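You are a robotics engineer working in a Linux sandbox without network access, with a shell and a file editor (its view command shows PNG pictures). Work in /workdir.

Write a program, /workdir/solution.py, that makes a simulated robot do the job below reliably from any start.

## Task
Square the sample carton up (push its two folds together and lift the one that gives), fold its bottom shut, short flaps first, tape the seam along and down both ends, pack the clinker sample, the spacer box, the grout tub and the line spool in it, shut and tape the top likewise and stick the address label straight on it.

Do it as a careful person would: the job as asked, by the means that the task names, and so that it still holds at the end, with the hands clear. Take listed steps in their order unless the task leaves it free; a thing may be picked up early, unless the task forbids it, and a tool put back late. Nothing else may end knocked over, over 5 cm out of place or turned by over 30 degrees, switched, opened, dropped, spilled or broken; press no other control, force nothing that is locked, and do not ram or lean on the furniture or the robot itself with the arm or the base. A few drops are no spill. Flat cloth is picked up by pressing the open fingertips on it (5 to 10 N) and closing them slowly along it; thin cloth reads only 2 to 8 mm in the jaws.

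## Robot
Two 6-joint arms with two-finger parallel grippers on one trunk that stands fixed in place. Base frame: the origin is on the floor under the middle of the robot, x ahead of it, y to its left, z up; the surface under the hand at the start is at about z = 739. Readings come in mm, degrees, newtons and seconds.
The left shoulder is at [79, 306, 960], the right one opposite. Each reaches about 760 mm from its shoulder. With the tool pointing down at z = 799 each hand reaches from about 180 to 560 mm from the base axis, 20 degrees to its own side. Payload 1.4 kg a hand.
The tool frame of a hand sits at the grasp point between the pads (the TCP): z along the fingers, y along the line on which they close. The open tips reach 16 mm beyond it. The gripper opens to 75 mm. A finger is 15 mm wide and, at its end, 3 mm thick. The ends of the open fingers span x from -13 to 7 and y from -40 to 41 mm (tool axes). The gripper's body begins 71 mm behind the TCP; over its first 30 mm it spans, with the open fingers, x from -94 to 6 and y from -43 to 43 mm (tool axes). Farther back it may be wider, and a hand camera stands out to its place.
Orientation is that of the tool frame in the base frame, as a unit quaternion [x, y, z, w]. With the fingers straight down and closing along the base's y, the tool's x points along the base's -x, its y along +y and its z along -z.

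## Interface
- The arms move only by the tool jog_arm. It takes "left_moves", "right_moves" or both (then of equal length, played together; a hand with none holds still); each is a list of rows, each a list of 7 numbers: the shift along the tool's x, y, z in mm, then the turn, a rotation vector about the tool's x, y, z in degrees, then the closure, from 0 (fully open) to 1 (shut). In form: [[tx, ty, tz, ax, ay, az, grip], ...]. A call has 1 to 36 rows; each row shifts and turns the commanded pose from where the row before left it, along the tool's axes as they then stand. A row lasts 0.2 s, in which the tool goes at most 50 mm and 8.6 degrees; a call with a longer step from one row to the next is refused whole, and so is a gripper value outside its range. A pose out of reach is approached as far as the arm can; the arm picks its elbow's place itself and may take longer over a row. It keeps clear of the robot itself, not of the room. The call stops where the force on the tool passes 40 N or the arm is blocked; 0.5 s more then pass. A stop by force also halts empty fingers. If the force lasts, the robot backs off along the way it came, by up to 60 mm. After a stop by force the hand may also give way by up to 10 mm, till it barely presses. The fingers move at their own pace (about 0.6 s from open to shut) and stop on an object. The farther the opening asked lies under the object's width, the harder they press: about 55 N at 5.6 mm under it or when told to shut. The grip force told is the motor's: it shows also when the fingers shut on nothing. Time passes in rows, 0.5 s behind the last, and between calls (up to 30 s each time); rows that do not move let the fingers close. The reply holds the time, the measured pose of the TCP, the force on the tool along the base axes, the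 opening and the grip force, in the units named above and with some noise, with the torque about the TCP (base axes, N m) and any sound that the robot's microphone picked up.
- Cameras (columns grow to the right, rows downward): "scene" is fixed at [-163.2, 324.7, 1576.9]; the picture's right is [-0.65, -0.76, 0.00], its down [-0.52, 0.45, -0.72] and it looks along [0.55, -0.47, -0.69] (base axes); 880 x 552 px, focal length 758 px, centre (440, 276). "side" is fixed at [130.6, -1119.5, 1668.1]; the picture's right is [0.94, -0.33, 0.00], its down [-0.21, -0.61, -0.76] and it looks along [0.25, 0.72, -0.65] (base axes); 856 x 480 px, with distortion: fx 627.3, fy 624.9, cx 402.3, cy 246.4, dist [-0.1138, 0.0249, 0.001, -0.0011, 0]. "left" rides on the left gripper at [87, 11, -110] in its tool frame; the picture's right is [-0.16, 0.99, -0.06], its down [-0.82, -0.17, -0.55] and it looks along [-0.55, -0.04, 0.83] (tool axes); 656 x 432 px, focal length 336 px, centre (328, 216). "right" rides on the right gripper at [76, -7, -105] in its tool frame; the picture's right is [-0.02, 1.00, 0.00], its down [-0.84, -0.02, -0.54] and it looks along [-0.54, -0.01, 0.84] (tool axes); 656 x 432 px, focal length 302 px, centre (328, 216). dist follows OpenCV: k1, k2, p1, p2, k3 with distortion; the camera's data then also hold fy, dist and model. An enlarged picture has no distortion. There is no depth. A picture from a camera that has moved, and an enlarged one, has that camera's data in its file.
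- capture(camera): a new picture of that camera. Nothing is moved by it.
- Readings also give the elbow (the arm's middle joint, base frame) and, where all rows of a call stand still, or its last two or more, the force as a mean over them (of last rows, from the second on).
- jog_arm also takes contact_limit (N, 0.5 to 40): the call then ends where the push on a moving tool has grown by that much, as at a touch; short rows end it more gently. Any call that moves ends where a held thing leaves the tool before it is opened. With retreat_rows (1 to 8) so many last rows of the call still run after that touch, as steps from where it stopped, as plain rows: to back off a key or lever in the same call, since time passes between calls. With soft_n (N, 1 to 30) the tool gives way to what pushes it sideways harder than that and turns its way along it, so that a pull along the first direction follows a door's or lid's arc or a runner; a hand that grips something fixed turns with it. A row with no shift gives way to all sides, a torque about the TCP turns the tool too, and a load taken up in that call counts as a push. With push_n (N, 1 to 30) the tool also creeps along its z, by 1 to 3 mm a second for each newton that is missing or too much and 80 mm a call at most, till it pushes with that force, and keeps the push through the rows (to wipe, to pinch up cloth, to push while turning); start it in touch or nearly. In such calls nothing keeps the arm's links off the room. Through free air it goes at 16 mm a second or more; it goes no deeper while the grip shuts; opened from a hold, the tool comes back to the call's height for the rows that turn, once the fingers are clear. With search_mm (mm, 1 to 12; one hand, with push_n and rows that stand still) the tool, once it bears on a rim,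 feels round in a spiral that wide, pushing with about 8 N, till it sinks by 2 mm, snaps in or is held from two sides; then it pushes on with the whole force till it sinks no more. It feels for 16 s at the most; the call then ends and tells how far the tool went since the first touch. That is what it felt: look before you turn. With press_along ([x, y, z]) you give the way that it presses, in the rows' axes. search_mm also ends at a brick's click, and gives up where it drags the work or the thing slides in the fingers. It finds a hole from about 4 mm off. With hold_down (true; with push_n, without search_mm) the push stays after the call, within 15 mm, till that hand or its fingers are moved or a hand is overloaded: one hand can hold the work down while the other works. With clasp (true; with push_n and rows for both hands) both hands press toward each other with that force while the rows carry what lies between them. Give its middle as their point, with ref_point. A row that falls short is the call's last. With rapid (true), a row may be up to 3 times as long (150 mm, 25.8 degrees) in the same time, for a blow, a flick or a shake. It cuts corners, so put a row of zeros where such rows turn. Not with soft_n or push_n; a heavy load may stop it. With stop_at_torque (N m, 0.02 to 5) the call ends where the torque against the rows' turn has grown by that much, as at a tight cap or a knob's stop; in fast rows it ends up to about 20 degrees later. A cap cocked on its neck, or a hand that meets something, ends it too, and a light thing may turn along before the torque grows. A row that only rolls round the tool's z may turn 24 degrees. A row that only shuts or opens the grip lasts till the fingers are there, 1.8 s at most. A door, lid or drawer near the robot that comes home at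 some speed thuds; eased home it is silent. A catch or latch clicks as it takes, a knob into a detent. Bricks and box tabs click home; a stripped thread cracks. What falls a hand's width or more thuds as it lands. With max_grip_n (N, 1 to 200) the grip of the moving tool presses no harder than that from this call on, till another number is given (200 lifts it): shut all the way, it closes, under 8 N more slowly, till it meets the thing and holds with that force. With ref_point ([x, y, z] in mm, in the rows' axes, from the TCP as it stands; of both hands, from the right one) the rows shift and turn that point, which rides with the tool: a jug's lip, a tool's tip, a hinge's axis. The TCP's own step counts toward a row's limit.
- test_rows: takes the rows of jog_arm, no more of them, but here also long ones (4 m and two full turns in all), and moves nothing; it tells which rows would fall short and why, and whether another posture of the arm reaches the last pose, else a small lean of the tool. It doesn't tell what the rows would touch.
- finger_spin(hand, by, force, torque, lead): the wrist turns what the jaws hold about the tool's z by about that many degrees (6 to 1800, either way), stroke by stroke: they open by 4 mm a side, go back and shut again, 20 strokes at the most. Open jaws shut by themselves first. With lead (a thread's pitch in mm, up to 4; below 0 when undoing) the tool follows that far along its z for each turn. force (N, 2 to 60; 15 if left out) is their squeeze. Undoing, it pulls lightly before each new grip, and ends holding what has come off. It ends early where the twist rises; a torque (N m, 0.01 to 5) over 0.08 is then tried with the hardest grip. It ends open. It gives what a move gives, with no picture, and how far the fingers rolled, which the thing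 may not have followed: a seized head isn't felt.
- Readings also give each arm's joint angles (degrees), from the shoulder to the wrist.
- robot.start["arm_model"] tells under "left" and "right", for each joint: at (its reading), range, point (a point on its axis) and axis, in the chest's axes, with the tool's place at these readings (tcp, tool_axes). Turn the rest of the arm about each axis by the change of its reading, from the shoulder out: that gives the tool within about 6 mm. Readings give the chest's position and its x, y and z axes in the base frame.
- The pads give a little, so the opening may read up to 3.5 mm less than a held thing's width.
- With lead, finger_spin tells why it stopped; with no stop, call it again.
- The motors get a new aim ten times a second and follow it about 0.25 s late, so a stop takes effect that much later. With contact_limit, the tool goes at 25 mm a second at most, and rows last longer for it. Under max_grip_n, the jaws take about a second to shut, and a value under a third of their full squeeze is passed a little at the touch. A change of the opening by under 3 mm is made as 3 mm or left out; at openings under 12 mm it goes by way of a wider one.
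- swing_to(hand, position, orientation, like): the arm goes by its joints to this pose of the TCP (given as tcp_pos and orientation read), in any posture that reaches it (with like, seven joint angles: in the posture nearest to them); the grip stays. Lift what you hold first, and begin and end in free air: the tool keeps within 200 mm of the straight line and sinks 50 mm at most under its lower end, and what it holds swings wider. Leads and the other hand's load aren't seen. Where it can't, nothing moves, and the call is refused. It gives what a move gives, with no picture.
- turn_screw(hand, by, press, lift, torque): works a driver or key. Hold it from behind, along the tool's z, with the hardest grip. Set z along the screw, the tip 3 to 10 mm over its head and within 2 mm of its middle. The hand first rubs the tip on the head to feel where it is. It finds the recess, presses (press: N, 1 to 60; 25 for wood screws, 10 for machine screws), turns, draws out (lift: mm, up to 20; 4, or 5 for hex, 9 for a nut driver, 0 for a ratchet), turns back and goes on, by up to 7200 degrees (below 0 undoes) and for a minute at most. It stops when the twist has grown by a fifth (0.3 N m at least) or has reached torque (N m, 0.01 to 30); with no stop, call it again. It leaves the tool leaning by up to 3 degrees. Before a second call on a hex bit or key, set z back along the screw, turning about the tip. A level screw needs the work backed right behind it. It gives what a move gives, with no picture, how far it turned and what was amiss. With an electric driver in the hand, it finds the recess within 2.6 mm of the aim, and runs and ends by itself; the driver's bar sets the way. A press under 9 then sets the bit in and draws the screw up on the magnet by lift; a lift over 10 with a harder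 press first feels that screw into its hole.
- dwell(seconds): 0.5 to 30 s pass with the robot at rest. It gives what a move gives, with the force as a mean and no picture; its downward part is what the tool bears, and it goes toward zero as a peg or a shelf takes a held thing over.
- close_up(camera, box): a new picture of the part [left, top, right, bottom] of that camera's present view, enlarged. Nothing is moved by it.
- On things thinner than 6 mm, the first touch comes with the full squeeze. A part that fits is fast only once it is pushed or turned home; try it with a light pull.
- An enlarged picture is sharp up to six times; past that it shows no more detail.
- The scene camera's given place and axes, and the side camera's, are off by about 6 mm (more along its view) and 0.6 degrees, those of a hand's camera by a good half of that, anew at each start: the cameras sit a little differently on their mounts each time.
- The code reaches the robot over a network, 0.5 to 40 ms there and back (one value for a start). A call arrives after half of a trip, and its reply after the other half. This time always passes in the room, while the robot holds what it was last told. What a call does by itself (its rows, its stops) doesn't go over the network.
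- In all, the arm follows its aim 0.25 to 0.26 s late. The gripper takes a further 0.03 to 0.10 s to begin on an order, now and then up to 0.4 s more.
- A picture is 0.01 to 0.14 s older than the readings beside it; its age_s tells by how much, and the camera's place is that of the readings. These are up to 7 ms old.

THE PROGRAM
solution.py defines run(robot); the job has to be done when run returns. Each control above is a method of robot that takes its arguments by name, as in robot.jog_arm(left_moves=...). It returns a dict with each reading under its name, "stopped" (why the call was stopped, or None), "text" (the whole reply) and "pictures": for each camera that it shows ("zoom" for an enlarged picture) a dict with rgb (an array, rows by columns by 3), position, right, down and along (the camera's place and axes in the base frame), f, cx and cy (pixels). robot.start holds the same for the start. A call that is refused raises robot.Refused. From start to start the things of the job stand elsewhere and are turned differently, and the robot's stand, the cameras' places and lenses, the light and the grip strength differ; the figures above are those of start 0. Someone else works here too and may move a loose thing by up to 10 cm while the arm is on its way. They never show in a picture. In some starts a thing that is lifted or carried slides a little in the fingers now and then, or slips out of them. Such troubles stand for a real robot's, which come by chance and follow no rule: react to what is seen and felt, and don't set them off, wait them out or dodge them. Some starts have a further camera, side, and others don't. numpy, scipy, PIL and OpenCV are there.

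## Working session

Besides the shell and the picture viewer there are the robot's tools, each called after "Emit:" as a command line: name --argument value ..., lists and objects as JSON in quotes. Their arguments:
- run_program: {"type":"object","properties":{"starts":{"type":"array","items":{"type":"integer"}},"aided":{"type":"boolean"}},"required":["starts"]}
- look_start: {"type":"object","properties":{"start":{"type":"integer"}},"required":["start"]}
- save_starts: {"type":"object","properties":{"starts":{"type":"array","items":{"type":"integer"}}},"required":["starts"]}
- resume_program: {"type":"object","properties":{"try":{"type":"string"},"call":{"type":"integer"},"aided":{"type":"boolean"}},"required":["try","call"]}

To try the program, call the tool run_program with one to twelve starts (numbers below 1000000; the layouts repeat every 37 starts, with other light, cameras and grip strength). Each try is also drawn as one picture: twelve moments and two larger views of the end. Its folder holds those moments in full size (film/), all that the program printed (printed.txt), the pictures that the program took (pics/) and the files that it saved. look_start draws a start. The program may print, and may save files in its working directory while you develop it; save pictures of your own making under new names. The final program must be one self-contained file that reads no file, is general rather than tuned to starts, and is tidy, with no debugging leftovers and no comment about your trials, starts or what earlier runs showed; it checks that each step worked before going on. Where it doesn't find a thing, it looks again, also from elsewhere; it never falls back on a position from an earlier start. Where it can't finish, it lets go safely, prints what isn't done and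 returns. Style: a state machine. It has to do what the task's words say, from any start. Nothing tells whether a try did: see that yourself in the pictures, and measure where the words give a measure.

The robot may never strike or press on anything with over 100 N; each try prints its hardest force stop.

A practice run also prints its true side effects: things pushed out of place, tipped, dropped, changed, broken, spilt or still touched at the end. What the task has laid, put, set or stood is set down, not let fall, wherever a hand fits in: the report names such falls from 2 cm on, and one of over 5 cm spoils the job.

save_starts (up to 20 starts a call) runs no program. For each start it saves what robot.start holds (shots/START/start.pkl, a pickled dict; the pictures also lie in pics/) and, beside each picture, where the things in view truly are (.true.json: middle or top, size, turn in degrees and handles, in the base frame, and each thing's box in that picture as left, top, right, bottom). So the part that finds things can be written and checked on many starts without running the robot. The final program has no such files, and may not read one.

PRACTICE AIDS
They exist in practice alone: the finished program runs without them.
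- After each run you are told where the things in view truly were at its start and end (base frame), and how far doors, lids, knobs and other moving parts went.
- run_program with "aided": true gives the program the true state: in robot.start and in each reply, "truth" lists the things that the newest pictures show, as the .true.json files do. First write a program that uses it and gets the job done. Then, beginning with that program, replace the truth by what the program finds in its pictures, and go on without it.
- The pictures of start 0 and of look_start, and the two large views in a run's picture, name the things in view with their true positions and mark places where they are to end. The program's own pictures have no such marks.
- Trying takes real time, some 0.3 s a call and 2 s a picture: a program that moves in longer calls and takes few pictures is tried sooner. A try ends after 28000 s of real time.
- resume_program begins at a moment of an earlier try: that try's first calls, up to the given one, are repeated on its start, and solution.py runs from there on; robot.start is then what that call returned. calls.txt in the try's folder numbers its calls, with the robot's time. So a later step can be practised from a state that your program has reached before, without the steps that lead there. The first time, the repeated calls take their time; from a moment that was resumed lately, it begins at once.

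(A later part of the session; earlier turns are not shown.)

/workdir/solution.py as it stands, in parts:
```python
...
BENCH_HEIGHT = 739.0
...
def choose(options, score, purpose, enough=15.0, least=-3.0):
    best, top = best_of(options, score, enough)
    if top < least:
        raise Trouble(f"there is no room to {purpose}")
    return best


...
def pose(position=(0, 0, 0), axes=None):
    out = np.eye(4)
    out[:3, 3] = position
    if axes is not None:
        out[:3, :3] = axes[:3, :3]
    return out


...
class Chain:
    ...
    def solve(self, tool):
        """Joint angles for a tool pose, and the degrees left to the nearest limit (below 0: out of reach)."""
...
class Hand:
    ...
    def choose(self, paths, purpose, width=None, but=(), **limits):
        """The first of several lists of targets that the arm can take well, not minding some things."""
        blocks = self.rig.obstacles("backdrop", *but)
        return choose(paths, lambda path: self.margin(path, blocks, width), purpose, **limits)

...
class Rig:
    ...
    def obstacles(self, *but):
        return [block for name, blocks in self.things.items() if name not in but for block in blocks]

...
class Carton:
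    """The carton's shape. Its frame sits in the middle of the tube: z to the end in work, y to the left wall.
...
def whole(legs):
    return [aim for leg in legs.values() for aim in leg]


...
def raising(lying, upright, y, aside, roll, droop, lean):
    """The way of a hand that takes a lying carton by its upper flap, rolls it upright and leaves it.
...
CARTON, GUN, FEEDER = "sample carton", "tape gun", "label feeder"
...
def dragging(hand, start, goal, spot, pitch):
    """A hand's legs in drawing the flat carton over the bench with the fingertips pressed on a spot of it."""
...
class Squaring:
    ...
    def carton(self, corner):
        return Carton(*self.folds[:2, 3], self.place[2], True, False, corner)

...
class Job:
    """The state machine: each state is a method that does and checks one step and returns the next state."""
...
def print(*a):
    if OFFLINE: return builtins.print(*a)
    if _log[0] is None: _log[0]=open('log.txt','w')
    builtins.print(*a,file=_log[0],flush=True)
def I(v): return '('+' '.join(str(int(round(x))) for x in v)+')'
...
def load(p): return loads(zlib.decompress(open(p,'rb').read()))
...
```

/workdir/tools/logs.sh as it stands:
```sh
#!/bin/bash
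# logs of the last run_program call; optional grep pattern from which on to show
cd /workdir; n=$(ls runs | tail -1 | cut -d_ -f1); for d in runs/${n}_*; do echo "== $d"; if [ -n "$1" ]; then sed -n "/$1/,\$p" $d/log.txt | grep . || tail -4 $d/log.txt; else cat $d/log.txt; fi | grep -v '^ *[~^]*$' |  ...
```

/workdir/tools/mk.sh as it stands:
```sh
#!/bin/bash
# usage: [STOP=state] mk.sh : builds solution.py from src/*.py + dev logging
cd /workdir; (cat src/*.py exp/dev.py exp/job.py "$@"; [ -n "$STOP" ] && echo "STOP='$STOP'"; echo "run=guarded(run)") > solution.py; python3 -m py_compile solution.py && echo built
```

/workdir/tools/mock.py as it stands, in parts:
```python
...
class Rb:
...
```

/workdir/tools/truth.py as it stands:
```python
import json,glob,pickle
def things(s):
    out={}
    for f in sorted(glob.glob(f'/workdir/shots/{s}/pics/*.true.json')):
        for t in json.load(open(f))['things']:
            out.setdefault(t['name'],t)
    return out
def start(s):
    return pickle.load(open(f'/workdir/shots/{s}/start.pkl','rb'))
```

```bash
cd /workdir && cat old/exp2/gun.py old/exp2/e18.py old/exp2/e19.py old/exp2/e20.py old/exp2/e23.py; for r in 032 041 042 043 044 051; do echo "== $r"; cat runs/${r}_*/log.txt | cut -c1-170; done
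```

```text
def gunframe(rig):
    g=truth(rig)['red tape gun']; A=rot(g['yaw']*Z)
    return pose(np.array(g['handles'][0])+A@vec(235,-34,0),A)
GRIP=pose((-190,34,-3),np.diag([1.,-1,-1]))
def gstate(rig,tag=''):
    g=truth(rig).get('red tape gun'); R=rig.right
    if g: print('   G',tag,'c',I(apply(inverse(R.read),g['centre'])),'h',I(apply(inverse(R.read),g['handles'][0])),g['yaw'],g['tilt'],g['foot_top_z'],{k:v for k,v in g.items() if k not in('name','centre','handles','yaw','tilt','foot_top_z','size','box')})
def gp(H,p,yaw=0,lean=0,f=vec(0,0,0)):
    A=pointing(yaw,88,-lean)@GRIP[:3,:3].T; T=pose(p,A)@GRIP
    return H.chain.pressing(T,apply(T,vec(70,-25,0)),4.5*Z,np.array(p,float),f)
def roller(H): return (H.read@inverse(GRIP))[:3,3]
def run(robot):
    rig=Rig(robot); R=rig.right; L=rig.left; L.grip=.35
    B=box((425,-180.5,866),22,0); snap(rig,'side')
    def g(y,z,lean,fy=0,fz=0): return gp(R,apply(B,(0,y,z)),22,lean,B[:3,:3]@vec(0,fy,fz))
    def rep(t): frep(rig,B,t+I(apply(inverse(B),roller(R))))
    rig.go(right=g(-150,0,-30),hold=2); rep('near')
    rig.go(right=g(-126,0,-30),step=8,hold=2); rep('touch')
    rig.go(right=g(-126,0,-30,6),step=8,hold=5); rep('press')
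    for z in (25,52): rig.go(right=g(-126,z,-30,6),step=6,hold=2); rep('up')
    zoom(rig,'scene',B[:3,3],'a',200); snap(rig,'side')
    rig.go(right=[g(-114-12*cos(a),54.5+12*sin(a),-30+a*.4,6*cos(a),-6*sin(a)) for a in (20,45,70,90)],step=6,turn=4,hold=2); rep('edge'); snap(rig,'left','b',[230,150,450,300]); snap(rig,'side')
    for y in (-90,-60): rig.go(right=g(y,66.5,6,0,-6),step=6,hold=2); rep('top')
    zoom(rig,'scene',B[:3,3],'c',200); zoom(rig,'side',B[:3,3]+60*Z,'d',160); snap(rig,'left','e')
def run(robot):
    rig=Rig(robot); R=rig.right; L=rig.left; L.grip=.35
    B=box((425,-180.5,866),22,0); snap(rig,'side')
    def g(y,z,lean,fy=0,fz=0,Bx=None):
        Bx=B if Bx is None else Bx
        return gp(R,apply(Bx,(0,y,z)),heading(Bx[:3,0]),lean,Bx[:3,:3]@vec(0,fy,fz))
    def lt(p,f=0,Bx=None,h=-110):
        Bx=B if Bx is None else Bx
        p=apply(Bx,p); return L.chain.pressing(tipat(p,Bx[:3,:3]@pointing(h,45,-90),CT),p,-f*Z)
    def rep(t): frep(rig,B,t+I(apply(inverse(B),roller(R))))
    rig.go(right=g(-20,66.5,0,0,-6),step=6,hold=2)
    rig.go(left=[fork(L,B,60,0,0,45),fork(L,B,120,40,0,45)],step=15); rep('left off')
    rig.go(left=[lt((105,120,100),h=-90),lt((100,95,35),h=-90)],lg=1,hold=1)
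    Bs=[about(apply(B,(0,-20,0)),a*Z)@B for a in range(0,22,3)]
    rig.go(left=[lt((88,95,35),Bx=b,h=-90-4*i) for i,b in enumerate(Bs)],right=[g(-20,66.5,0,0,-3,b) for b in Bs],step=6,hold=2)
    snap(rig,'side'); B=cstate(rig) if not OFFLINE else Bs[-1]
    rig.go(left=[lt((100,95,80),h=-120),lt((68,80,75),h=-140)])
    for f in (3,11,19): rig.go(left=lt((68,80,54.5),f,h=-140),step=10,hold=1)
    rep('hold')
    rig.go(right=[g(-20,66.5,0,0,-6),g(60,66.5,40,0,-6)],step=8,turn=4,hold=1); rep('top')
    rig.go(right=[g(106,66.5,60,0,-4)],step=8,turn=4,hold=2); rep('top'); zoom(rig,'side',B[:3,3]+60*Z,'a',260)
    rig.go(right=[g(114+12*sin(a),54.5+12*cos(a),60,-2*sin(a),-2) for a in (0,30,60,90)],step=5,turn=4,hold=2); rep('edge')
    rig.go(right=[g(126,35,60,-4,-1),g(126,-5,60,-4,-1)],step=6,turn=4,hold=2); rep('down'); zoom(rig,'scene',B[:3,3],'b',200)
    for a in (52,46,40,34):
        rig.go(right=g(126+max(0,47-a)*.5,-5,a,-4,-1),step=8,turn=3,hold=2); rep(f'cut{a}')
    zoom(rig,'scene',B[:3,3],'c',200)
    rig.go(right=g(160,-10,40),step=8,turn=3,hold=2); snap(rig,'side'); rep('away')
    zoom(rig,'scene',B[:3,3],'d',200); zoom(rig,'side',B[:3,3]+60*Z,'e',160); print(list(truth(rig)))
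def run(robot):
    rig=Rig(robot); R=rig.right; L=rig.left
    B=box((401,-186,866),34,0); rep=lambda t:(snap(rig,'side'),frep(rig,B,t,'top'))
    p=apply(B,(68,80,54.5)); T=tipat(p,B[:3,:3]@pointing(-140,45,-90),CT)
    rig.go(left=[T,shifted(T,vec(0,10,20)),pose((400,200,980),pointing(-30,30,0))],step=15)
    G=pose(vec(460,-566,764)+rot(43*Z)@vec(235,-34,0),rot(43*Z)); T=G@GRIP
    rig.go(right=[gp(R,apply(B,(0,160,110)),34,30),gp(R,apply(B,(0,-240,110)),27,-20)])
    rig.go(right=jpath(R,shifted(T,100*Z)),hold=1); rig.go(right=R.chain.pressing(shifted(T,10*Z),apply(T,vec(70,-25,0)),4.5*Z),step=15,hold=1); rig.go(right=T,step=8,hold=2); show(rig,'down','r')
    rig.go(rg=.2,hold=2); rig.go(right=shifted(T,160*Z)); snap(rig,'right'); print(truth(rig).get('red tape gun'))
    rig.go(left=via(L,pv(L,B,-12,-42,40),1000),lg=1); snap(rig,'left','a')
    rig.go(right=via(R,pv(R,B,-12,-42,40),930),rg=1)
    pvgo(rig,B,[(-12,-42,0)],step=8,hold=1); pvgo(rig,B,[(-12,-42,0,6)],step=6,hold=2); rep('clasp')
    for z in (-20,0,20,40): pvgo(rig,B,[(-12,z,0,6)],step=6,hold=3); rep(z)
    zoom(rig,'scene',B[:3,3],'b',200)
    pvgo(rig,B,[(-12,-36,0,6)],step=6,hold=3); rep('down'); pvgo(rig,B,[(-12,-36,0),(-12,-36,30)],step=8,hold=1); rep('free'); zoom(rig,'scene',B[:3,3],'c',200)
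def vv(H,B,x,z,q,out=0,f=0,inw=27):
    k=1 if H.side=='left' else -1; p=apply(B,(x,k*(114+out),z)); q=max(q,35) if k>0 else q; A=B[:3,:3]@rot(-q*Y)@pointing(-90*k,inw,-90*k)
    s=np.sign(A[:,1]@B[:3,1])*k
    return H.chain.pressing(tipat(p,A,vec(-3,37.5*s,16)),p,-k*f*B[:3,1]+Z*(f>4)*.7)
def vgo(rig,S,**k): return rig.go(left=[vv(rig.left,*s) for s in S],right=[vv(rig.right,*s) for s in S],**k)
def run(robot):
    rig=Rig(robot); R=rig.right; L=rig.left
    B=box((443,-221.5,866),5,0)
    def rep(t):
        snap(rig,'side'); frep(rig,B,str(t)+''.join(I(apply(inverse(B)@h.read,CT)) for h in (L,R)),'top')
    rig.blocks={'t':Block(pose((600,0,700)),(900,2000,200)),'b':Block(shifted(B,-38*Z),(168,228,185))}
    for H in (L,R): rig.travel(H,vv(H,B,-85,30,65,30),0)
    rep('near')
    vgo(rig,[(B,-66,10,65,15),(B,-66,10,65),(B,-66,10,65,0,6)],step=8,hold=2); rep('clasp'); snap(rig,'left','a'); snap(rig,'right','b')
    E=vec(84,0,-130.5)
    for lo in (0,30,60):
        S=[]
        for a in range(lo+6,lo+31,6):
            p=E+rot(a*Y)@(vec(-66,0,10)-E); S+=[(B,-66+a*.8,p[2],max(65-a,8),0,6)]
        vgo(rig,S,step=10,turn=6); rep(lo+30)
    zoom(rig,'scene',B[:3,3],'c',200)
    vgo(rig,[(B,6,p[2],8),(B,6,p[2],8,20),(B,6,p[2]+50,8,20)],step=8); rep('free')
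== 032
   C  (450 -125 867) yaw -12 tilt 0 0 W 86 bot 0 0 1 1 top ? ? ? ?
107 at W 86 flaps [ 0.  -0.5  1.2  1.4] (2 1 0) w 75.0 (0 0 0) (0 0 0)
111 pinch W 86 flaps [0.  0.4 1.2 1.4] (0 0 0) w 2.6 (-2 -1 0) (0 0 1)
113 moved W 87 flaps [0.  0.2 1.2 1.4] (-1 1 0) w 2.6 (-1 2 1) (0 0 0)
115 55 W 88 flaps [ 0.  54.2  1.2  1.4] (1 2 4) w 2.6 (-3 5 1) (0 0 1)
119 open W 88 flaps [ 0.  46.3  1.1  1.3] (0 -3 6) w 60.4 (-4 6 0) (0 0 1)
121 85 W 88 flaps [ 0.  87.8  1.1  1.3] (0 0 5) w 60.4 (-4 7 0) (0 0 1)
123 100 W 88 flaps [  0.  104.5   1.1   1.3] (0 -1 6) w 60.4 (-4 7 0) (0 0 1)
125 115 W 88 flaps [  0.  123.5   1.1   1.3] (0 0 5) w 60.2 (-4 7 0) (0 0 1)
127 130 W 88 flaps [  0.  132.8   0.8   1.3] (0 1 6) w 60.2 (-5 4 0) (0 0 1)
130 free W 88 flaps [ 0.  73.1  0.8  1.3] (-1 1 -2) w 60.2 (-6 -3 0) (0 0 2)
   C  (436 -185 866) yaw 30 tilt 0 0 W 88 bot 0 73 1 1 top ? 0 1 ?
134 at W 88 flaps [ 0.  73.1  0.8  1.3] (1 0 0) w 75.0 (0 0 0) (0 0 0)
138 pinch W 88 flaps [-0.6 73.   0.8  1.3] (0 0 1) w 2.6 (0 0 0) (0 0 0)
140 55 W 90 flaps [53.4 73.   0.8  1.2] (-3 1 3) w 2.6 (3 -3 1) (0 0 -1)
143 open W 89 flaps [44.4 75.5  0.7  1.2] (0 3 7) w 59.8 (3 -7 0) (0 0 -1)
145 85 W 88 flaps [90.2 74.5  0.6  1.1] (2 0 6) w 59.8 (2 -10 0) (0 0 -1)
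147 100 W 88 flaps [105.7  74.5   0.6   1.1] (0 1 6) w 59.8 (2 -10 0) (0 0 -1)
149 115 W 88 flaps [128.   74.5   0.6   1.1] (0 0 5) w 59.7 (2 -10 0) (0 0 -1)
151 130 W 88 flaps [130.7  73.1   0.5   1.1] (0 -2 5) w 59.7 (1 0 0) (0 0 -2)
154 free W 88 flaps [73.  73.   0.5  1.1] (0 0 0) w 59.8 (4 10 0) (0 0 -3)
   C  (434 -174 866) yaw 27 tilt 0 0 W 88 bot 73 73 0 1 top ? ? 1 ?
== 041
   C  (435 -174 866) yaw 27 tilt 0 0 W 88 bot 88 89 0 76 top 0 ? 1 ?
174 tip W 88 flaps 88.0 89.0 -0.0 77.0 lF(0 -1 4) w3 rF(1 0 1) w0 d (0 0 0) (0 0 0)
178 free W 88 flaps 88.0 89.0 -0.0 77.0 lF(-1 -1 -1) w11 rF(0 0 3) w0 d (0 0 0) (0 0 0)
180 flat W 88 flaps 90.0 90.0 -0.0 90.0 lF(0 -1 0) w11 rF(-1 -1 11) w0 d (0 0 0) (0 0 0)
186 pinch W 88 flaps 90.0 90.0 -2.0 90.0 lF(0 1 0) w3 rF(-1 0 10) w0 d (0 0 0) (0 0 0)
188 76 W 88 flaps 90.0 90.0 74.0 90.0 lF(1 1 5) w3 rF(-1 0 12) w0 d (-1 0 0) (0 0 0)
190 lifted W 88 flaps 89.0 90.0 74.0 83.0 lF(-1 1 6) w3 rF(0 0 0) w0 d (-1 0 0) (0 0 0)
192 opened W 88 flaps 89.0 90.0 74.0 83.0 lF(0 0 5) w3 rF(4 -1 0) w45 d (-10 0 1) (-1 0 -2)
194 both W 88 flaps 89.0 90.0 74.0 83.0 lF(-1 -1 4) w3 rF(0 0 4) w45 d (-12 1 0) (0 0 -2)
198 free W 88 flaps 89.0 90.0 74.0 83.0 lF(1 0 -1) w10 rF(-1 0 5) w45 d (-13 1 0) (0 0 -3)
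200 flat W 88 flaps 89.0 90.0 76.0 85.0 lF(0 -1 0) w10 rF(3 -2 22) w45 d (-23 1 -1) (0 0 -3)
214 left W 88 flaps 89.0 90.0 77.0 83.0 lF(-1 1 19) w49 rF(1 1 -7) w45 d (-18 1 0) (0 0 -3)
#230 hang R(576 -438 1075) e(-1 -3 -30) a(3 5 -1) F(1 -1 -4) w22 q(-31 23 98 -28 33 17)
   G  c (50 -16 -1) h (-44 -4 -1) 122.0 87 [856.0, 1190.0] {}
233 end W 88 flaps 90.0 90.0 90.0 90.0 lF(-1 0 18) w48 rF(1 -1 -4) w22 d (-12 -2 0) (0 0 -5)
== 042
236 near(0 -150 -1) W 88 flaps 90.0 90.0 90.0 90.0 lF(-1 0 18) w48 rF(1 -1 -4) w22 d (0 0 0) (0 0 0)
238 touch(1 -132 0) W 88 flaps 90.0 90.0 90.0 90.0 lF(-1 0 18) w48 rF(1 -2 -4) w22 d (0 0 0) (0 0 0)
240 press(0 -128 1) W 88 flaps 90.0 90.0 90.0 90.0 lF(-1 0 18) w48 rF(0 -6 -4) w22 d (0 0 0) (0 0 0)
   >> heard rip
242 up(-1 -128 21) W 88 flaps 90.0 90.0 90.0 90.0 lF(-1 0 18) w48 rF(0 -5 -6) w22 d (0 0 0) (0 0 0)
   >> heard rip
244 up(-18 -76 65) W 88 flaps 90.0 90.0 90.0 90.0 lF(-1 -1 17) w48 rF(0 -1 -4) w22 d (1 0 0) (0 0 0)
   >> heard rip
249 edge(-3 -103 64) W 88 flaps 90.0 90.0 90.0 90.0 lF(-1 -1 16) w48 rF(0 0 2) w22 d (1 0 0) (0 0 0)
   >> heard rip
253 top(-2 -91 64) W 88 flaps 90.0 90.0 90.0 90.0 lF(-2 0 17) w48 rF(1 -1 1) w22 d (1 0 0) (0 0 0)
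   >> heard rip
255 top(0 -64 65) W 88 flaps 90.0 90.0 90.0 90.0 lF(-1 0 17) w48 rF(1 -1 1) w22 d (1 0 0) (0 0 0)
   >> heard rip
== 043
260 left off(0 -28 64) W 88 flaps 90.0 90.0 90.0 90.0 lF(1 -2 -1) w49 rF(0 -1 2) w22 d (1 0 0) (0 0 0)
   C  (401 -187 866) yaw 33 tilt 0 0 W 88 bot 90 90 90 90 top 0 ? ? ?
273 hold(17 -25 63) W 88 flaps 90.0 90.0 90.0 90.0 lF(0 2 18) w0 rF(0 0 -3) w22 d (-2 0 0) (0 0 1)
275 top(-2 57 69) W 88 flaps 90.0 90.0 90.0 90.0 lF(0 0 17) w0 rF(0 -1 2) w22 d (-2 0 0) (0 0 1)
   >> heard rip, rip, rip, rip
277 top(-4 98 70) W 88 flaps 90.0 90.0 90.0 90.0 lF(-1 1 18) w0 rF(-2 -2 1) w22 d (0 0 0) (0 0 1)
   >> the left forearm leant on something, up to 8 N 
   >> heard rip, rip
281 edge(-4 118 63) W 88 flaps 90.0 90.0 90.0 90.0 lF(-1 0 17) w0 rF(-2 0 -1) w22 d (0 0 0) (0 0 1)
283 down(-3 122 -3) W 88 flaps 90.0 90.0 90.0 90.0 lF(0 1 19) w0 rF(0 3 -3) w22 d (0 0 0) (0 0 1)
   >> the left forearm leant on something, up to 4 N 
   >> heard rip
287 cut52(-3 121 -5) W 88 flaps 90.0 90.0 90.0 90.0 lF(-1 2 19) w0 rF(0 3 -4) w22 d (0 0 0) (0 0 1)
289 cut46(-4 121 -4) W 88 flaps 90.0 90.0 90.0 90.0 lF(-1 1 19) w0 rF(1 3 -4) w22 d (0 0 0) (0 0 1)
291 cut40(-5 120 -4) W 88 flaps 90.0 90.0 90.0 90.0 lF(-1 1 19) w0 rF(1 4 -4) w22 d (0 0 0) (0 0 1)
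   >> heard snap
293 cut34(-2 122 0) W 88 flaps 90.0 90.0 90.0 90.0 lF(-1 1 18) w0 rF(0 3 -3) w22 d (0 0 0) (0 0 1)
297 away(1 159 -9) W 88 flaps 90.0 90.0 90.0 90.0 lF(-1 2 19) w0 rF(-1 -1 -4) w22 d (0 0 0) (0 0 1)
['sample carton', 'clinker sample', 'sample carton inside', 'spacer box', 'grout tub', 'line spool', 'address label', 'red tape gun', 'sample carton left bottom flap', 's
== 044
#307 down R(493 -536 765) e(0 -1 4) a(0 0 0) F(0 0 2) w22
{'name': 'red tape gun', 'centre': [518.0, -492.0, 764.0], 'size': [307.0, 125.0, 58.0], 'yaw': 41.0, 'tilt': 0, 'foot_top_z': [735.0, 793.0], 'handles': [[459.0, -566.0,
322 clasp W 88 flaps 0.0 0.0 1.0 nan lF(0 6 1) w0 rF(0 -5 0) w0 d (-3 2 0) (0 0 2)
325 -20 W 88 flaps 0.0 0.0 1.0 nan lF(0 4 -1) w0 rF(0 -4 0) w0 d (-3 4 0) (0 0 3)
328 0 W 88 flaps 0.0 0.0 nan nan lF(0 5 -1) w0 rF(1 -5 0) w0 d (-4 3 0) (0 0 3)
331 20 W 88 flaps 0.0 0.0 nan nan lF(0 5 -1) w0 rF(0 -5 -1) w0 d (-4 3 0) (0 0 4)
334 40 W 88 flaps 0.0 0.0 nan nan lF(0 5 0) w0 rF(0 -5 -1) w0 d (-4 3 0) (0 0 4)
339 down W 88 flaps 0.0 0.0 1.0 nan lF(0 5 1) w0 rF(0 -4 1) w0 d (-5 0 0) (0 0 4)
342 free W 88 flaps 0.0 0.0 1.0 nan lF(0 -1 0) w0 rF(-1 2 0) w0 d (-4 0 0) (0 0 4)
== 051
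355 near(-101 110 41)(-101 -110 38) W 88 flaps 0.0 0.0 1.0 nan lF(1 1 1) w75 rF(-1 0 -2) w75 d (1 0 0) (0 0 0)
358 clasp(-82 77 24)(-82 -79 18) W 88 flaps 0.0 0.0 1.0 nan lF(0 7 0) w75 rF(0 -5 0) w75 d (1 -2 1) (0 0 0)
363 30(-51 76 87)(-54 -80 81) W 88 flaps 0.0 0.0 1.0 nan lF(-1 8 -1) w75 rF(-2 -4 -3) w75 d (10 -5 24) (0 30 0)
366 60(-26 77 92)(-23 -78 89) W 88 flaps 0.0 0.0 1.0 1.0 lF(1 6 -1) w75 rF(-3 -4 0) w75 d (13 -4 12) (0 54 0)
369 90(0 77 43)(0 -77 40) W 88 flaps 0.0 1.0 1.0 1.0 lF(3 4 0) w75 rF(-2 -5 0) w75 d (1 -1 -43) (0 88 2)
374 free(-4 99 79)(4 -100 87) W 88 flaps 0.0 1.0 1.0 1.0 lF(0 1 -2) w75 rF(1 0 0) w75 d (0 -2 -48) (-1 90 1)
```

```bash
cd /workdir && cat tools/dry.py tools/dry_extra.py tools/mock.py; tools/logs.sh
```

```text
# kinematic dry run of the job on layouts: dry.py [-v] [layouts]
import sys,os; os.environ['OMP_NUM_THREADS']='1'; sys.path[:0]=['/workdir/tools','/workdir']
from mock import *
import pickle, time, traceback
from multiprocessing import Pool
LAY=pickle.load(open('/workdir/tmp/lay.pkl','rb')); V='-v' in sys.argv; OUT=[]
S.print=lambda *a:OUT.append(' '.join(map(str,a))) if V else None
def survey(self):
    self.edge=S.placed(*LAY[K]['edge']); self.note_bench(); return []
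def find(self,name,views,*a):
    if name not in self.places:
        p=LAY[K][name]
        if name=='crayon pack' and p[1]<LAY[K]['label feeder'][1]+120: return False
        if len(p)==5: p=p*[1,1,0,1,1]
        self.note(name,p)
    return True
S.Scene.survey=survey; S.Scene.find=find; S.Scene.track=lambda self,*a,**k:self.carton
S.Rig.see=lambda *a:None; S.Rig.close_ups=lambda *a:[]
_grip=S.Hand.grip; _take=S.Porter.take; HELD={}
def take(self,name,hand,*a):
    HELD[hand.side]=S.handling(name,self.scene.places[name]).width; OUT.append(hand.side[0].upper()+':'+name.split()[-1][:3]); _take(self,name,hand,*a)
S.Porter.take=take
_t=S.Hand.take
def t(self,r):
    _t(self,r)
    if getattr(self,'jaws',9)<1: self.width=HELD.get(self.side,3); HELD[self.side+'x']=1
    elif HELD.pop(self.side+'x',0): HELD.pop(self.side,0)
S.Hand.take=t
_ch=S.choose
def choose(options,score,purpose,enough=15.,least=-3.):
    b,top=S.best_of(options,score,enough)
    if top<min(enough,5): OUT.append('[%s %d]'%(purpose,top))
    if top<least: raise S.Trouble('no room')
    return b
S.choose=choose
_ap=S.Porter.approach
def ap(self,name,pl):
    t=_ap(self,name,pl)
    if t.margin<5: OUT.append('[%d]'%t.margin)
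    return t
S.Porter.approach=ap
exec(open('/workdir/tools/dry_extra.py').read())
def one(k):
    global K; K=k; OUT.clear(); HELD.clear(); r=Rb(k); t0=time.time()
    try: S.run(r)
    except S.Trouble as e: OUT.append('FAIL '+'>'.join(f.name for f in traceback.extract_tb(e.__traceback__) if f.name not in('one','run','_','<lambda>','choose','ap'))+': '+str(e))
    return f"{k} n{r._n} {time.time()-t0:.0f}s W{S.WORK_PLACES.index(S.JOB.work_place)} "+('\n' if V else ' ').join(OUT)
if __name__=='__main__':
    ks=[int(a) for a in sys.argv[1:] if a!='-v'] or range(37)
    for o in (Pool(2).imap(one,ks) if len(ks)>1 else map(one,ks)): print(o)
_mg=S.Hand.margin; SEEN=[]
def mg(self,targets,blocks=None,width=None):
    m=_mg(self,targets,blocks,width); SEEN.append((m,self,list(targets),blocks,width)); return m
S.Hand.margin=mg
def why(m,h,T,blocks,width):
    worst=(999,)
    for i,t in enumerate(T):
        q,s=h.chain.solve(S.as_aim(t).tool); r=h.chain.range; d=np.minimum(q-r[:,0],r[:,1]-q)
        worst=min(worst,(3*s-300*(s<0),i,'j%d'%d.argmin() if d.min()<=s+1e-6 else 'far'))
        b=h.chain.balls(q,h.shape(width)); names={id(x):n[-6:] for n,B in h.rig.things.items() for x in B}
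        part=lambda k:'cam' if k<4 else 'motor' if k<7 else 'palm' if k<16 else 'fing' if k<len(b)-14-len(h.load) else 'load' if k<len(b)-14 else 'wrist' if k<len(b)-11 else 'arm'
        for x,off,bb in [(x,0,b) for x in (h.rig.obstacles() if blocks is None else blocks)]+[(x,15,b[:-3]) for x in S.trunk(h.chain.base)]:
            c=x.distance(bb[:,:3])-bb[:,3]-off; worst=min(worst,(c.min(),i,part(c.argmin())+'-'+('trunk' if off else names.get(id(x),'?'))))
    return '%s#%d/%d:%s'%(h.side[0],worst[1],len(T),worst[2])
def choose(options,score,purpose,enough=15.,least=-3.):
    b,top=S.best_of(options,score,enough)
    if top<min(enough,5) and not(purpose[:6]=='square' and top>=least):
        SEEN.clear(); score(b)
        w=min(SEEN,key=lambda s:s[0]) if SEEN else None
        OUT.append('[%s %d %s]'%(purpose[:14],top,why(*w) if w and w[0]<top+7 else 'other'))
    if top<least: raise S.Trouble('no room')
    return b
S.choose=choose

_ps=S.Job.plan_squaring
def ps(self):
    p=_ps(self); f=lambda A:'%d/%d/%d'%(round(S.wrap(S.heading(A[:,1]),180)),round(np.degrees(np.arcsin(abs(A[2,1])))),round(S.atan2(A[2,0],-A[2,2])))
    t='sq %s %s'%tuple(map(f,p.axes.values())) if p.place is self.scene.carton.place else S.I(p.place-self.scene.carton.place)
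    if t not in OUT: OUT.append(t)
    return p
S.Job.plan_squaring=ps

import draw as DR, cv2
_fp=S.Porter.free_places
def fp(self,name,places,keep):
    cv2.imwrite('/workdir/tmp/k%d.png'%K,DR.draw(self.rig.things,self.scene.edge,'%d %s'%(K,name),keep[keep[:,2]-keep[:,3]<45])); return _fp(self,name,places,keep)
S.Porter.free_places=fp
import sys; sys.path[:0]=['/workdir/tools','/workdir']
import truth as TR, solution as S, numpy as np
from scipy.spatial.transform import Rotation
class Rb:
    _n=0; rows=0
    class Refused(Exception): pass
    def __init__(s,k):
        s.start=TR.start(k); s.r=dict(s.start); s.CH={h:S.Chain(s.start['arm_model'][h],S.vec(*s.start['chest position'])) for h in S.SIDES}
    def set(s,h,T): s.r[h+'_tcp_pos']=T[:3,3]; s.r[h+'_orientation']=Rotation.from_matrix(T[:3,:3]).as_quat(); s.r[h+'_joint angles']=np.insert(s.CH[h].solve(T)[0],2,0)
    def jog_arm(s,**k):
        s._n+=1
        for h in S.SIDES:
            T=S.pose(s.r[h+'_tcp_pos'],Rotation.from_quat(s.r[h+'_orientation']).as_matrix())
            for row in k.get(h+'_moves',[]):
                if S.norm(row[:3])>50 or S.norm(row[3:6])>8.6: raise s.Refused(str(row))
                T=T@S.pose(row[:3],S.rot(row[3:6])); s.r[h+'_gripper_width']=75*(1-row[6]); s.rows+=1
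            s.set(h,T)
        return dict(s.r)
    def test_rows(s,**k): return dict(text='ok')
    def swing_to(s,hand,position,orientation,**k):
        s._n+=1; s.set(hand,S.pose(position,Rotation.from_quat(orientation).as_matrix())); return dict(s.r)
    def dwell(s,**k): s._n+=1; return dict(s.r)
    def capture(s,**k): s._n+=1; return dict(s.r)
    def close_up(s,camera,**k): s._n+=1; return dict(s.r,pictures={'zoom':s.r['pictures'][camera]})
== runs/067_start18
1 SURVEY
  gauge (-8 0 0) 0.3 resid 1.2 W (470, -225, 28) ['scene', 'side']
117 CLEAR
  126 find tape gun (507 -526 2) q0.55 err (1 2 -1)
  154 find tape gun (417 -618 32) q0.56 err (-89 -90 29)
154 CLEAR
154 DRAW
  165 drawn (-15 -15 0) (-4 -11 -10) d(-1 -9 1)(8 0 0) W2 L(12 -11 4)f(6 2 3) R(-3 -219 -57)f(2 1 3) 
    old=getattr(cls,name); new=functools.wraps(old)(lambda *a,**k:f(old,*a,**k)); setattr(cls,name,new)
  File "solution.py", line 1764, in _
    e=self.places[name][:3]-true_place(name) if TRUTH and ok else np.zeros(3); e[2]=wrap(e[2],180)*(len(KINDS[name].yaws)>1)
  File "solution.py", line 1728, in true_place
    t=TRUTH[{'tape gun':'red tape gun','spare roll':'spare tape roll','label feeder':'address label'}.get(n,n)]; p=vec(*t['centre']); yaw=t['yaw']
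KeyError: 'sample carton'
== runs/067_start2
1 SURVEY
  gauge (-11 -1 0) 0.1 resid 1.4 W (470, -225, 28) ['scene', 'side']
117 CLEAR
  126 find clinker sample (400 -8 3) q0.63 err (-1 0 0)
  153 find clinker sample (375 157 0) q0.64 err (0 0 1)
155 CLEAR
  168 find line spool (499 -18 0) q0.58 err (0 0 0)
  205 find line spool (345 -8 0) q0.57 err (0 0 0)
207 CLEAR
207 DRAW
  220 drawn (13 10 -4) (-1 0 0) d(0 12 12)(-17 0 0) W2 L(4 156 -2)f(5 -1 -1) R(6 -146 1)f(7 -1 -5) 
  229 find sample carton (454 -214 20) q0.51 err (-1 1 0)
  goal (445 -220 20)
229 CLEAR
229 SQUARE
  274 span -3.7 d(49 26 6)(-1 0 0) W40 L(-54 170 -9)f(6 9 0) R(54 -169 -10)f(5 -10 0) 
  285 over d(-23 66 1)(-1 0 0) W135 R(57 -62 -7)f(4 -2 0) 
  297 track (445 -206 18) W89 (0 0 0 0) q0.48 | true d(0 -1 -1)(0 0 0) W89 F 0 0 0 0
297 STAND
  306 light d(0 0 -4)(0 0 0) W90 F 0 0 0 -5 R(80 2 97)f(0 0 0)w16.6 
  311 pinch d(52 -3 -17)(3 28 2) W88 F 0 0 0 -2 R(83 1 97)f(-1 1 0)w2.6 
   >> # 314 right hand out of reach, approached as far as the arm can row 1 (row 1: the arm can't take that pose from this posture; short by 0.0 mm and 6.0 degrees)
  327 track (488 -202 31) W79 (-1 0 3 5) q0.18 | true d(78 -11 1)(0 0 1) W82 F 0 -1 0 2
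== runs/067_start30
1 SURVEY
  gauge (1 0 0) 0.1 resid 1.3 W (445, -250, 25) ['scene', 'side']
117 CLEAR
  128 find clinker sample (404 -95 -3) q0.65 err (-2 1 1)
  155 find clinker sample (388 247 -1) q0.50 err (1 1 0)
157 CLEAR
157 DRAW
  170 drawn (-5 10 -7) (4 -6 1) d(0 19 70)(-23 0 0) W2 L(3 184 2)f(9 -1 -1) R(7 -53 71)f(6 -3 -4) 
  179 find sample carton (482 -299 9) q0.61 err (0 -2 0)
  goal (465 -280 0)
179 CLEAR
179 DRAW
  190 drawn (5 9 -6) (1 -1 2) d(0 21 19)(-9 0 0) W2 L(3 163 43)f(7 -4 -3) R(7 -146 -2)f(8 -2 -4) 
    old=getattr(cls,name); new=functools.wraps(old)(lambda *a,**k:f(old,*a,**k)); setattr(cls,name,new)
  File "solution.py", line 1764, in _
    e=self.places[name][:3]-true_place(name) if TRUTH and ok else np.zeros(3); e[2]=wrap(e[2],180)*(len(KINDS[name].yaws)>1)
  File "solution.py", line 1728, in true_place
    t=TRUTH[{'tape gun':'red tape gun','spare roll':'spare tape roll','label feeder':'address label'}.get(n,n)]; p=vec(*t['centre']); yaw=t['yaw']
KeyError: 'sample carton'
```

```bash
cd /workdir && ls runs/067_start2 runs/067_start2/* | head -40; sed -n '305,320p' runs/067_start2/calls.txt | cut -c1-700; ls runs/067_start18; sed -n '155,170p' runs/067_start18/calls.txt | cut -c1-300
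```

```text
runs/067_start2/calls.txt
runs/067_start2/film.png
runs/067_start2/log.txt
runs/067_start2/p01.pkl
runs/067_start2/p01_track.png
runs/067_start2/p02.pkl
runs/067_start2/p02_track.png
runs/067_start2/printed.txt
runs/067_start2/solution.py

runs/067_start2:
calls.txt
film
film.png
log.txt
p01.pkl
p01_track.png
p02.pkl
p02_track.png
pics
printed.txt
solution.py

runs/067_start2/film:
00_0s.png
01_23s.png
02_51s.png
03_79s.png
04_119s.png
05_164s.png
06_206s.png
07_242s.png
08_299s.png
09_339s.png
10_385s.png
11_412s.png

runs/067_start2/pics:
000_left.json
000_left.png
305 385.2 s capture
306 385.3 s test_rows
307 388.6 s jog_arm
308 388.6 s test_rows
309 390.0 s jog_arm
310 390.0 s capture
311 390.1 s test_rows
312 393.8 s jog_arm
313 393.8 s test_rows
314 395.8 s jog_arm
315 395.9 s test_rows
316 397.4 s jog_arm
317 397.4 s test_rows
318 403.8 s jog_arm
319 403.8 s test_rows
320 411.6 s jog_arm
calls.txt
f01.pkl
film
film.png
log.txt
pics
printed.txt
solution.py
155 212.6 s jog_arm
156 212.6 s test_rows
157 216.1 s jog_arm
158 217.0 s test_rows
159 224.3 s jog_arm
160 224.4 s test_rows
161 226.9 s jog_arm
162 226.9 s test_rows
163 231.0 s jog_arm
164 231.1 s capture
165 231.1 s test_rows
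166 234.6 s jog_arm
167 234.7 s test_rows
168 239.0 s jog_arm
169 239.1 s test_rows
170 242.6 s jog_arm
```

```bash
cd /workdir
python3 - <<'E'
import sys; sys.path[:0]=['/workdir/tools','/workdir']
from mock import *
from solution import *
r=Rb(2); job=Job(r); d=load('runs/067_start2/p01.pkl'); job.rig.things=d['things']; carton=d['carton']
for h in job.rig.hands: h.chain.base=pose(-BENCH_HEIGHT*Z)
upright=Carton(470,-225,28,False,False,carton.corner)
self=job
options = {self.right: ((20, 30, 40, 50), (0, 8, 16, 24), (0, 20, -20, 35, -35), (0, 40, -30), (0, 180))}
ways = ((hand, raising(carton, upright, y, aside, roll, droop, lean),(droop, lean, aside, y, roll))
        for hand in options for droop, lean, aside, y, roll in itertools.product(*options[hand]))
def score(way):
    hand, path,_ = way
    margin = hand.margin(path[:2], self.rig.obstacles("backdrop"), 75)
    return margin if margin < -3 else min(margin, hand.margin(path[2:], self.rig.obstacles("backdrop", CARTON), 50))
hand,path,o=choose(ways,score,'x',enough=10); print(o); print(hand.chain.range.T)
for t in path: print(hand.chain.solve(t), t[:3,3])
E
```

```text
(30, 24, -20, 0, 0)
[[-148.  -88.    2.  -88.    2. -118.]
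 [ 173.  118.  175.   88.  178.  118.]]
(array([-27.8, -11.6, 161.6,  -4.4,  34.7,  51. ]), 13.431086049311261) [ 308.  -254.2  166. ]
(array([-20.9,  -5.1, 158.5, -15.1,  39. ,  60. ]), 16.52176183043531) [ 341.3 -243.3  166. ]
(array([-17.4, -10.1, 149.4,  -3.2,  41.1,  62.3]), 25.60044453249401) [ 363.7 -237.1  209.2]
(array([-14.6,  -9.9, 140.5,   4.1,  42.7,  63.6]), 34.518332464645) [ 386.1 -231.   242.2]
(array([-12.2,  -7.3, 132. ,   9.2,  43.8,  64.5]), 41.825794217988154) [ 408.5 -224.8  268. ]
(array([ -8.8,  -0.2, 114.4,  29.7,  49.7,  62.1]), 47.67462600715648) [ 431.  -218.6  285.7]
(array([-5.8,  9.6, 96.1, 47.4, 55.1, 61.1]), 40.646241042213845) [ 453.4 -212.5  294.9]
(array([-3.1, 21.8, 76.3, 64. , 60. , 61. ]), 24.012237200413573) [ 475.8 -206.3  295.3]
(array([-1.4, 33.3, 59.4, 74.9, 62.6, 61.1]), 13.080931400719834) [ 498.2 -200.1  286.8]
(array([-0.7, 40.3, 52.1, 75.6, 62. , 60.8]), 12.376491713028031) [ 520.6 -194.   269.7]
(array([-0.2, 47.6, 46.4, 74.5, 61.2, 60.5]), 13.523892244701017) [ 543.1 -187.8  240.5]
(array([-1.2, 41.7, 47.4, 72.4, 57.2, 60.5]), 15.6260086890847) [ 543.1 -187.8  292.5]
```

View /workdir/runs/067_start2/p02_track.png

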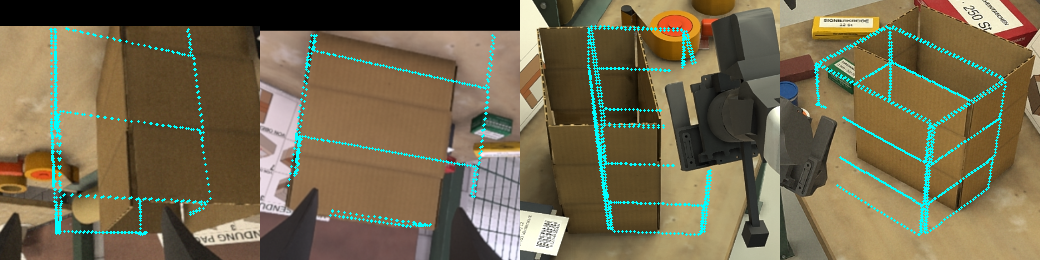

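```bash
cd /workdir && cat runs/067_start2/printed.txt | tail -20; sed -n '296,328p' runs/067_start2/calls.txt | tr '\n' ';'; ls runs/067_start2/pics | tail -30 | tr '\n' ' '
```

```text
296 357.1 s close_up;297 358.0 s test_rows;298 365.5 s jog_arm;299 370.8 s test_rows;300 378.1 s jog_arm;301 378.1 s test_rows;302 379.5 s jog_arm;303 379.5 s test_rows;304 385.2 s jog_arm;305 385.2 s capture;306 385.3 s test_rows;307 388.6 s jog_arm;308 388.6 s test_rows;309 390.0 s jog_arm;310 390.0 s capture;311 390.1 s test_rows;312 393.8 s jog_arm;313 393.8 s test_rows;314 395.8 s jog_arm;315 395.9 s test_rows;316 397.4 s jog_arm;317 397.4 s test_rows;318 403.8 s jog_arm;319 403.8 s test_rows;320 411.6 s jog_arm;321 411.6 s test_rows;322 412.3 s jog_arm;323 412.4 s capture;324 412.4 s capture;325 412.4 s close_up;326 412.5 s close_up;251_right.json 251_right.png 252_zoom.json 252_zoom.png 253_zoom.json 253_zoom.png 301_scene.json 301_scene.png 313_scene.json 313_scene.png 322_left.json 322_left.png 323_right.json 323_right.png 324_zoom.json 324_zoom.png 325_zoom.json 325_zoom.png 336_scene.json 336_scene.png 341_scene.json 341_scene.png 355_left.json 355_left.png 356_right.json 356_right.png 357_zoom.json 357_zoom.png 358_zoom.json 358_zoom.png 
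```

```bash
cd /workdir && python3 - <<'E'
import sys; sys.path[:0]=['/workdir/tools','/workdir']
from mock import *
from solution import *
import pickle
LAY=pickle.load(open('tmp/lay.pkl','rb'))
d=load('runs/067_start18/f01.pkl'); r=Rb(18); job=Job(r); job.rig.things=d['things']
start=LAY[18]['sample carton']; goal=start+(-3,-81,9); print(start)
self=job
for hand, ys in ((self.left, (0, 80)), (self.right, (-220, -150))):
    ways = ((dragging(hand, start, goal, (x, y), pitch),pitch,x,y) for pitch in (15, 30, 40, 50, 60, 70) for x in (0, -45, -95) for y in ys)
    print(choose(ways, lambda way: hand.margin(whole(way[0]), self.rig.obstacles("backdrop", CARTON), 0), "draw the carton")[1:])
print(' '.join('%d:%s'%(k,I(LAY[k]['sample carton'])) for k in range(37)))
E
cat runs/066*/log.txt | cut -c1-170 | tail -40; cat exp/t1.py
```

```text
[ 507.9 -158.6  -29. ]
(50, -45, 0)
(15, 0, -220)
0:(371 -266 23) 1:(503 -78 26) 2:(464 -227 36) 3:(473 -252 -28) 4:(358 -124 8) 5:(442 -138 -10) 6:(454 -256 7) 7:(446 -208 5) 8:(491 -177 -1) 9:(509 -81 8) 10:(472 -97 -8) 11:(478 -327 -25) 12:(385 -173 -11) 13:(433 -211 -1) 14:(432 -266 10) 15:(534 -186 8) 16:(513 -203 -2) 17:(501 -99 -26) 18:(508 -159 -29) 19:(495 -126 -41) 20:(494 -340 6) 21:(504 -102 2) 22:(459 -255 -41) 23:(434 -96 6) 24:(484 -286 14) 25:(423 -55 11) 26:(384 -142 19) 27:(401 -53 15) 28:(514 -209 -20) 29:(526 -323 0) 30:(522 -287 32) 31:(455 -314 11) 32:(450 -191 -6) 33:(384 -266 5) 34:(462 -249 -2) 35:(397 -108 6) 36:(454 -229 3)
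1 SURVEY
  gauge (0 4 0) 0.6 resid 1.7 W (490, -195, 31) ['scene', 'side']
R 75 0 8 (-50, 0, 0) -> (-12 1) -0.3 ['(31 -2 1)']
R 75 0 8 (0, -30, 0) -> (1 -17) -0.4 ['(2 9 1)']
R 75 0 10 (0, 0, 15) -> (0 0) 0.6 ['(-5 0 1)']
R 75 35 8 (40, 0, 0) -> (13 2) 1.2 ['(-24 3 0)']
R 75 35 8 (-40, 0, 0) -> (-28 -4) -1.6 ['(6 -2 0)']
LR 75 20 6 (0, 0, -12) -> (2 0) -6.0 ['(7 0 0)', '(-6 3 -4)']
LR 0 20 6 (20, 0, 12) -> (0 1) 0.8 ['(-34 8 0)', '(0 4 -3)']
def square(self):
    L,R=self.rig.hands; rig=self.rig
    def now():
        if OFFLINE: return placed(*self.scene.carton.place)
        fresh(self); rig.see('scene'); rig.see('side'); B,th,F=oracle(TRUTH); d=vec(sin(th),-cos(th),0)
        return placed(*apply(B,-80*d)[:2],heading(B[:3,1])-90)
    def trial(tag,spots,width,pitch,F,move):
        A=now(); M=A@about((0,-80,0),move[2]*Z)@pose((*move[:2],0))
        def at(h,fr,up,f): 
            return on(h,fr,(*spots[h],11+up),pointing(0 if h is R else -50,pitch if h is R else 35),f,vec(7 if pitch or h is L else -3,0,16))
        for h in spots: h.travel(at(h,A,40,0),width); h.move(at(h,A,0,0),step=8)
        rig.move({h:[at(h,A,0,F)] for h in spots},step=6)
        rig.move({h:[at(h,blend(A,M,s),0,F) for s in (0.5,1)] for h in spots},step=8,turn=3,hold=2)
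        D=inverse(A@pose((0,-80,0)))@now()@pose((0,-80,0))
        print(tag,width,pitch,F,move,'->',I(D[:2,3]),'%.1f'%heading(D[:,0]),[I((h.tool-h.aim.tool)[:3,3]) for h in spots])
        rig.move({h:[at(h,M,0,0),at(h,M,40,0)] for h in spots},step=8)
    trial('R',{R:(0,-80)},75,0,8,(-50,0,0))
    trial('R',{R:(0,-80)},75,0,8,(0,-30,0))
    trial('R',{R:(0,-80)},75,0,10,(0,0,15))
    trial('R',{R:(0,-80)},75,35,8,(40,0,0))
    trial('R',{R:(0,-80)},75,35,8,(-40,0,0))
    trial('LR',{R:(0,-170),L:(0,30)},75,20,6,(0,0,-12))
    trial('LR',{R:(-30,-170),L:(-30,30)},0,20,6,(20,0,12))
Job.square=square; Job.clear=lambda self: self.square
```

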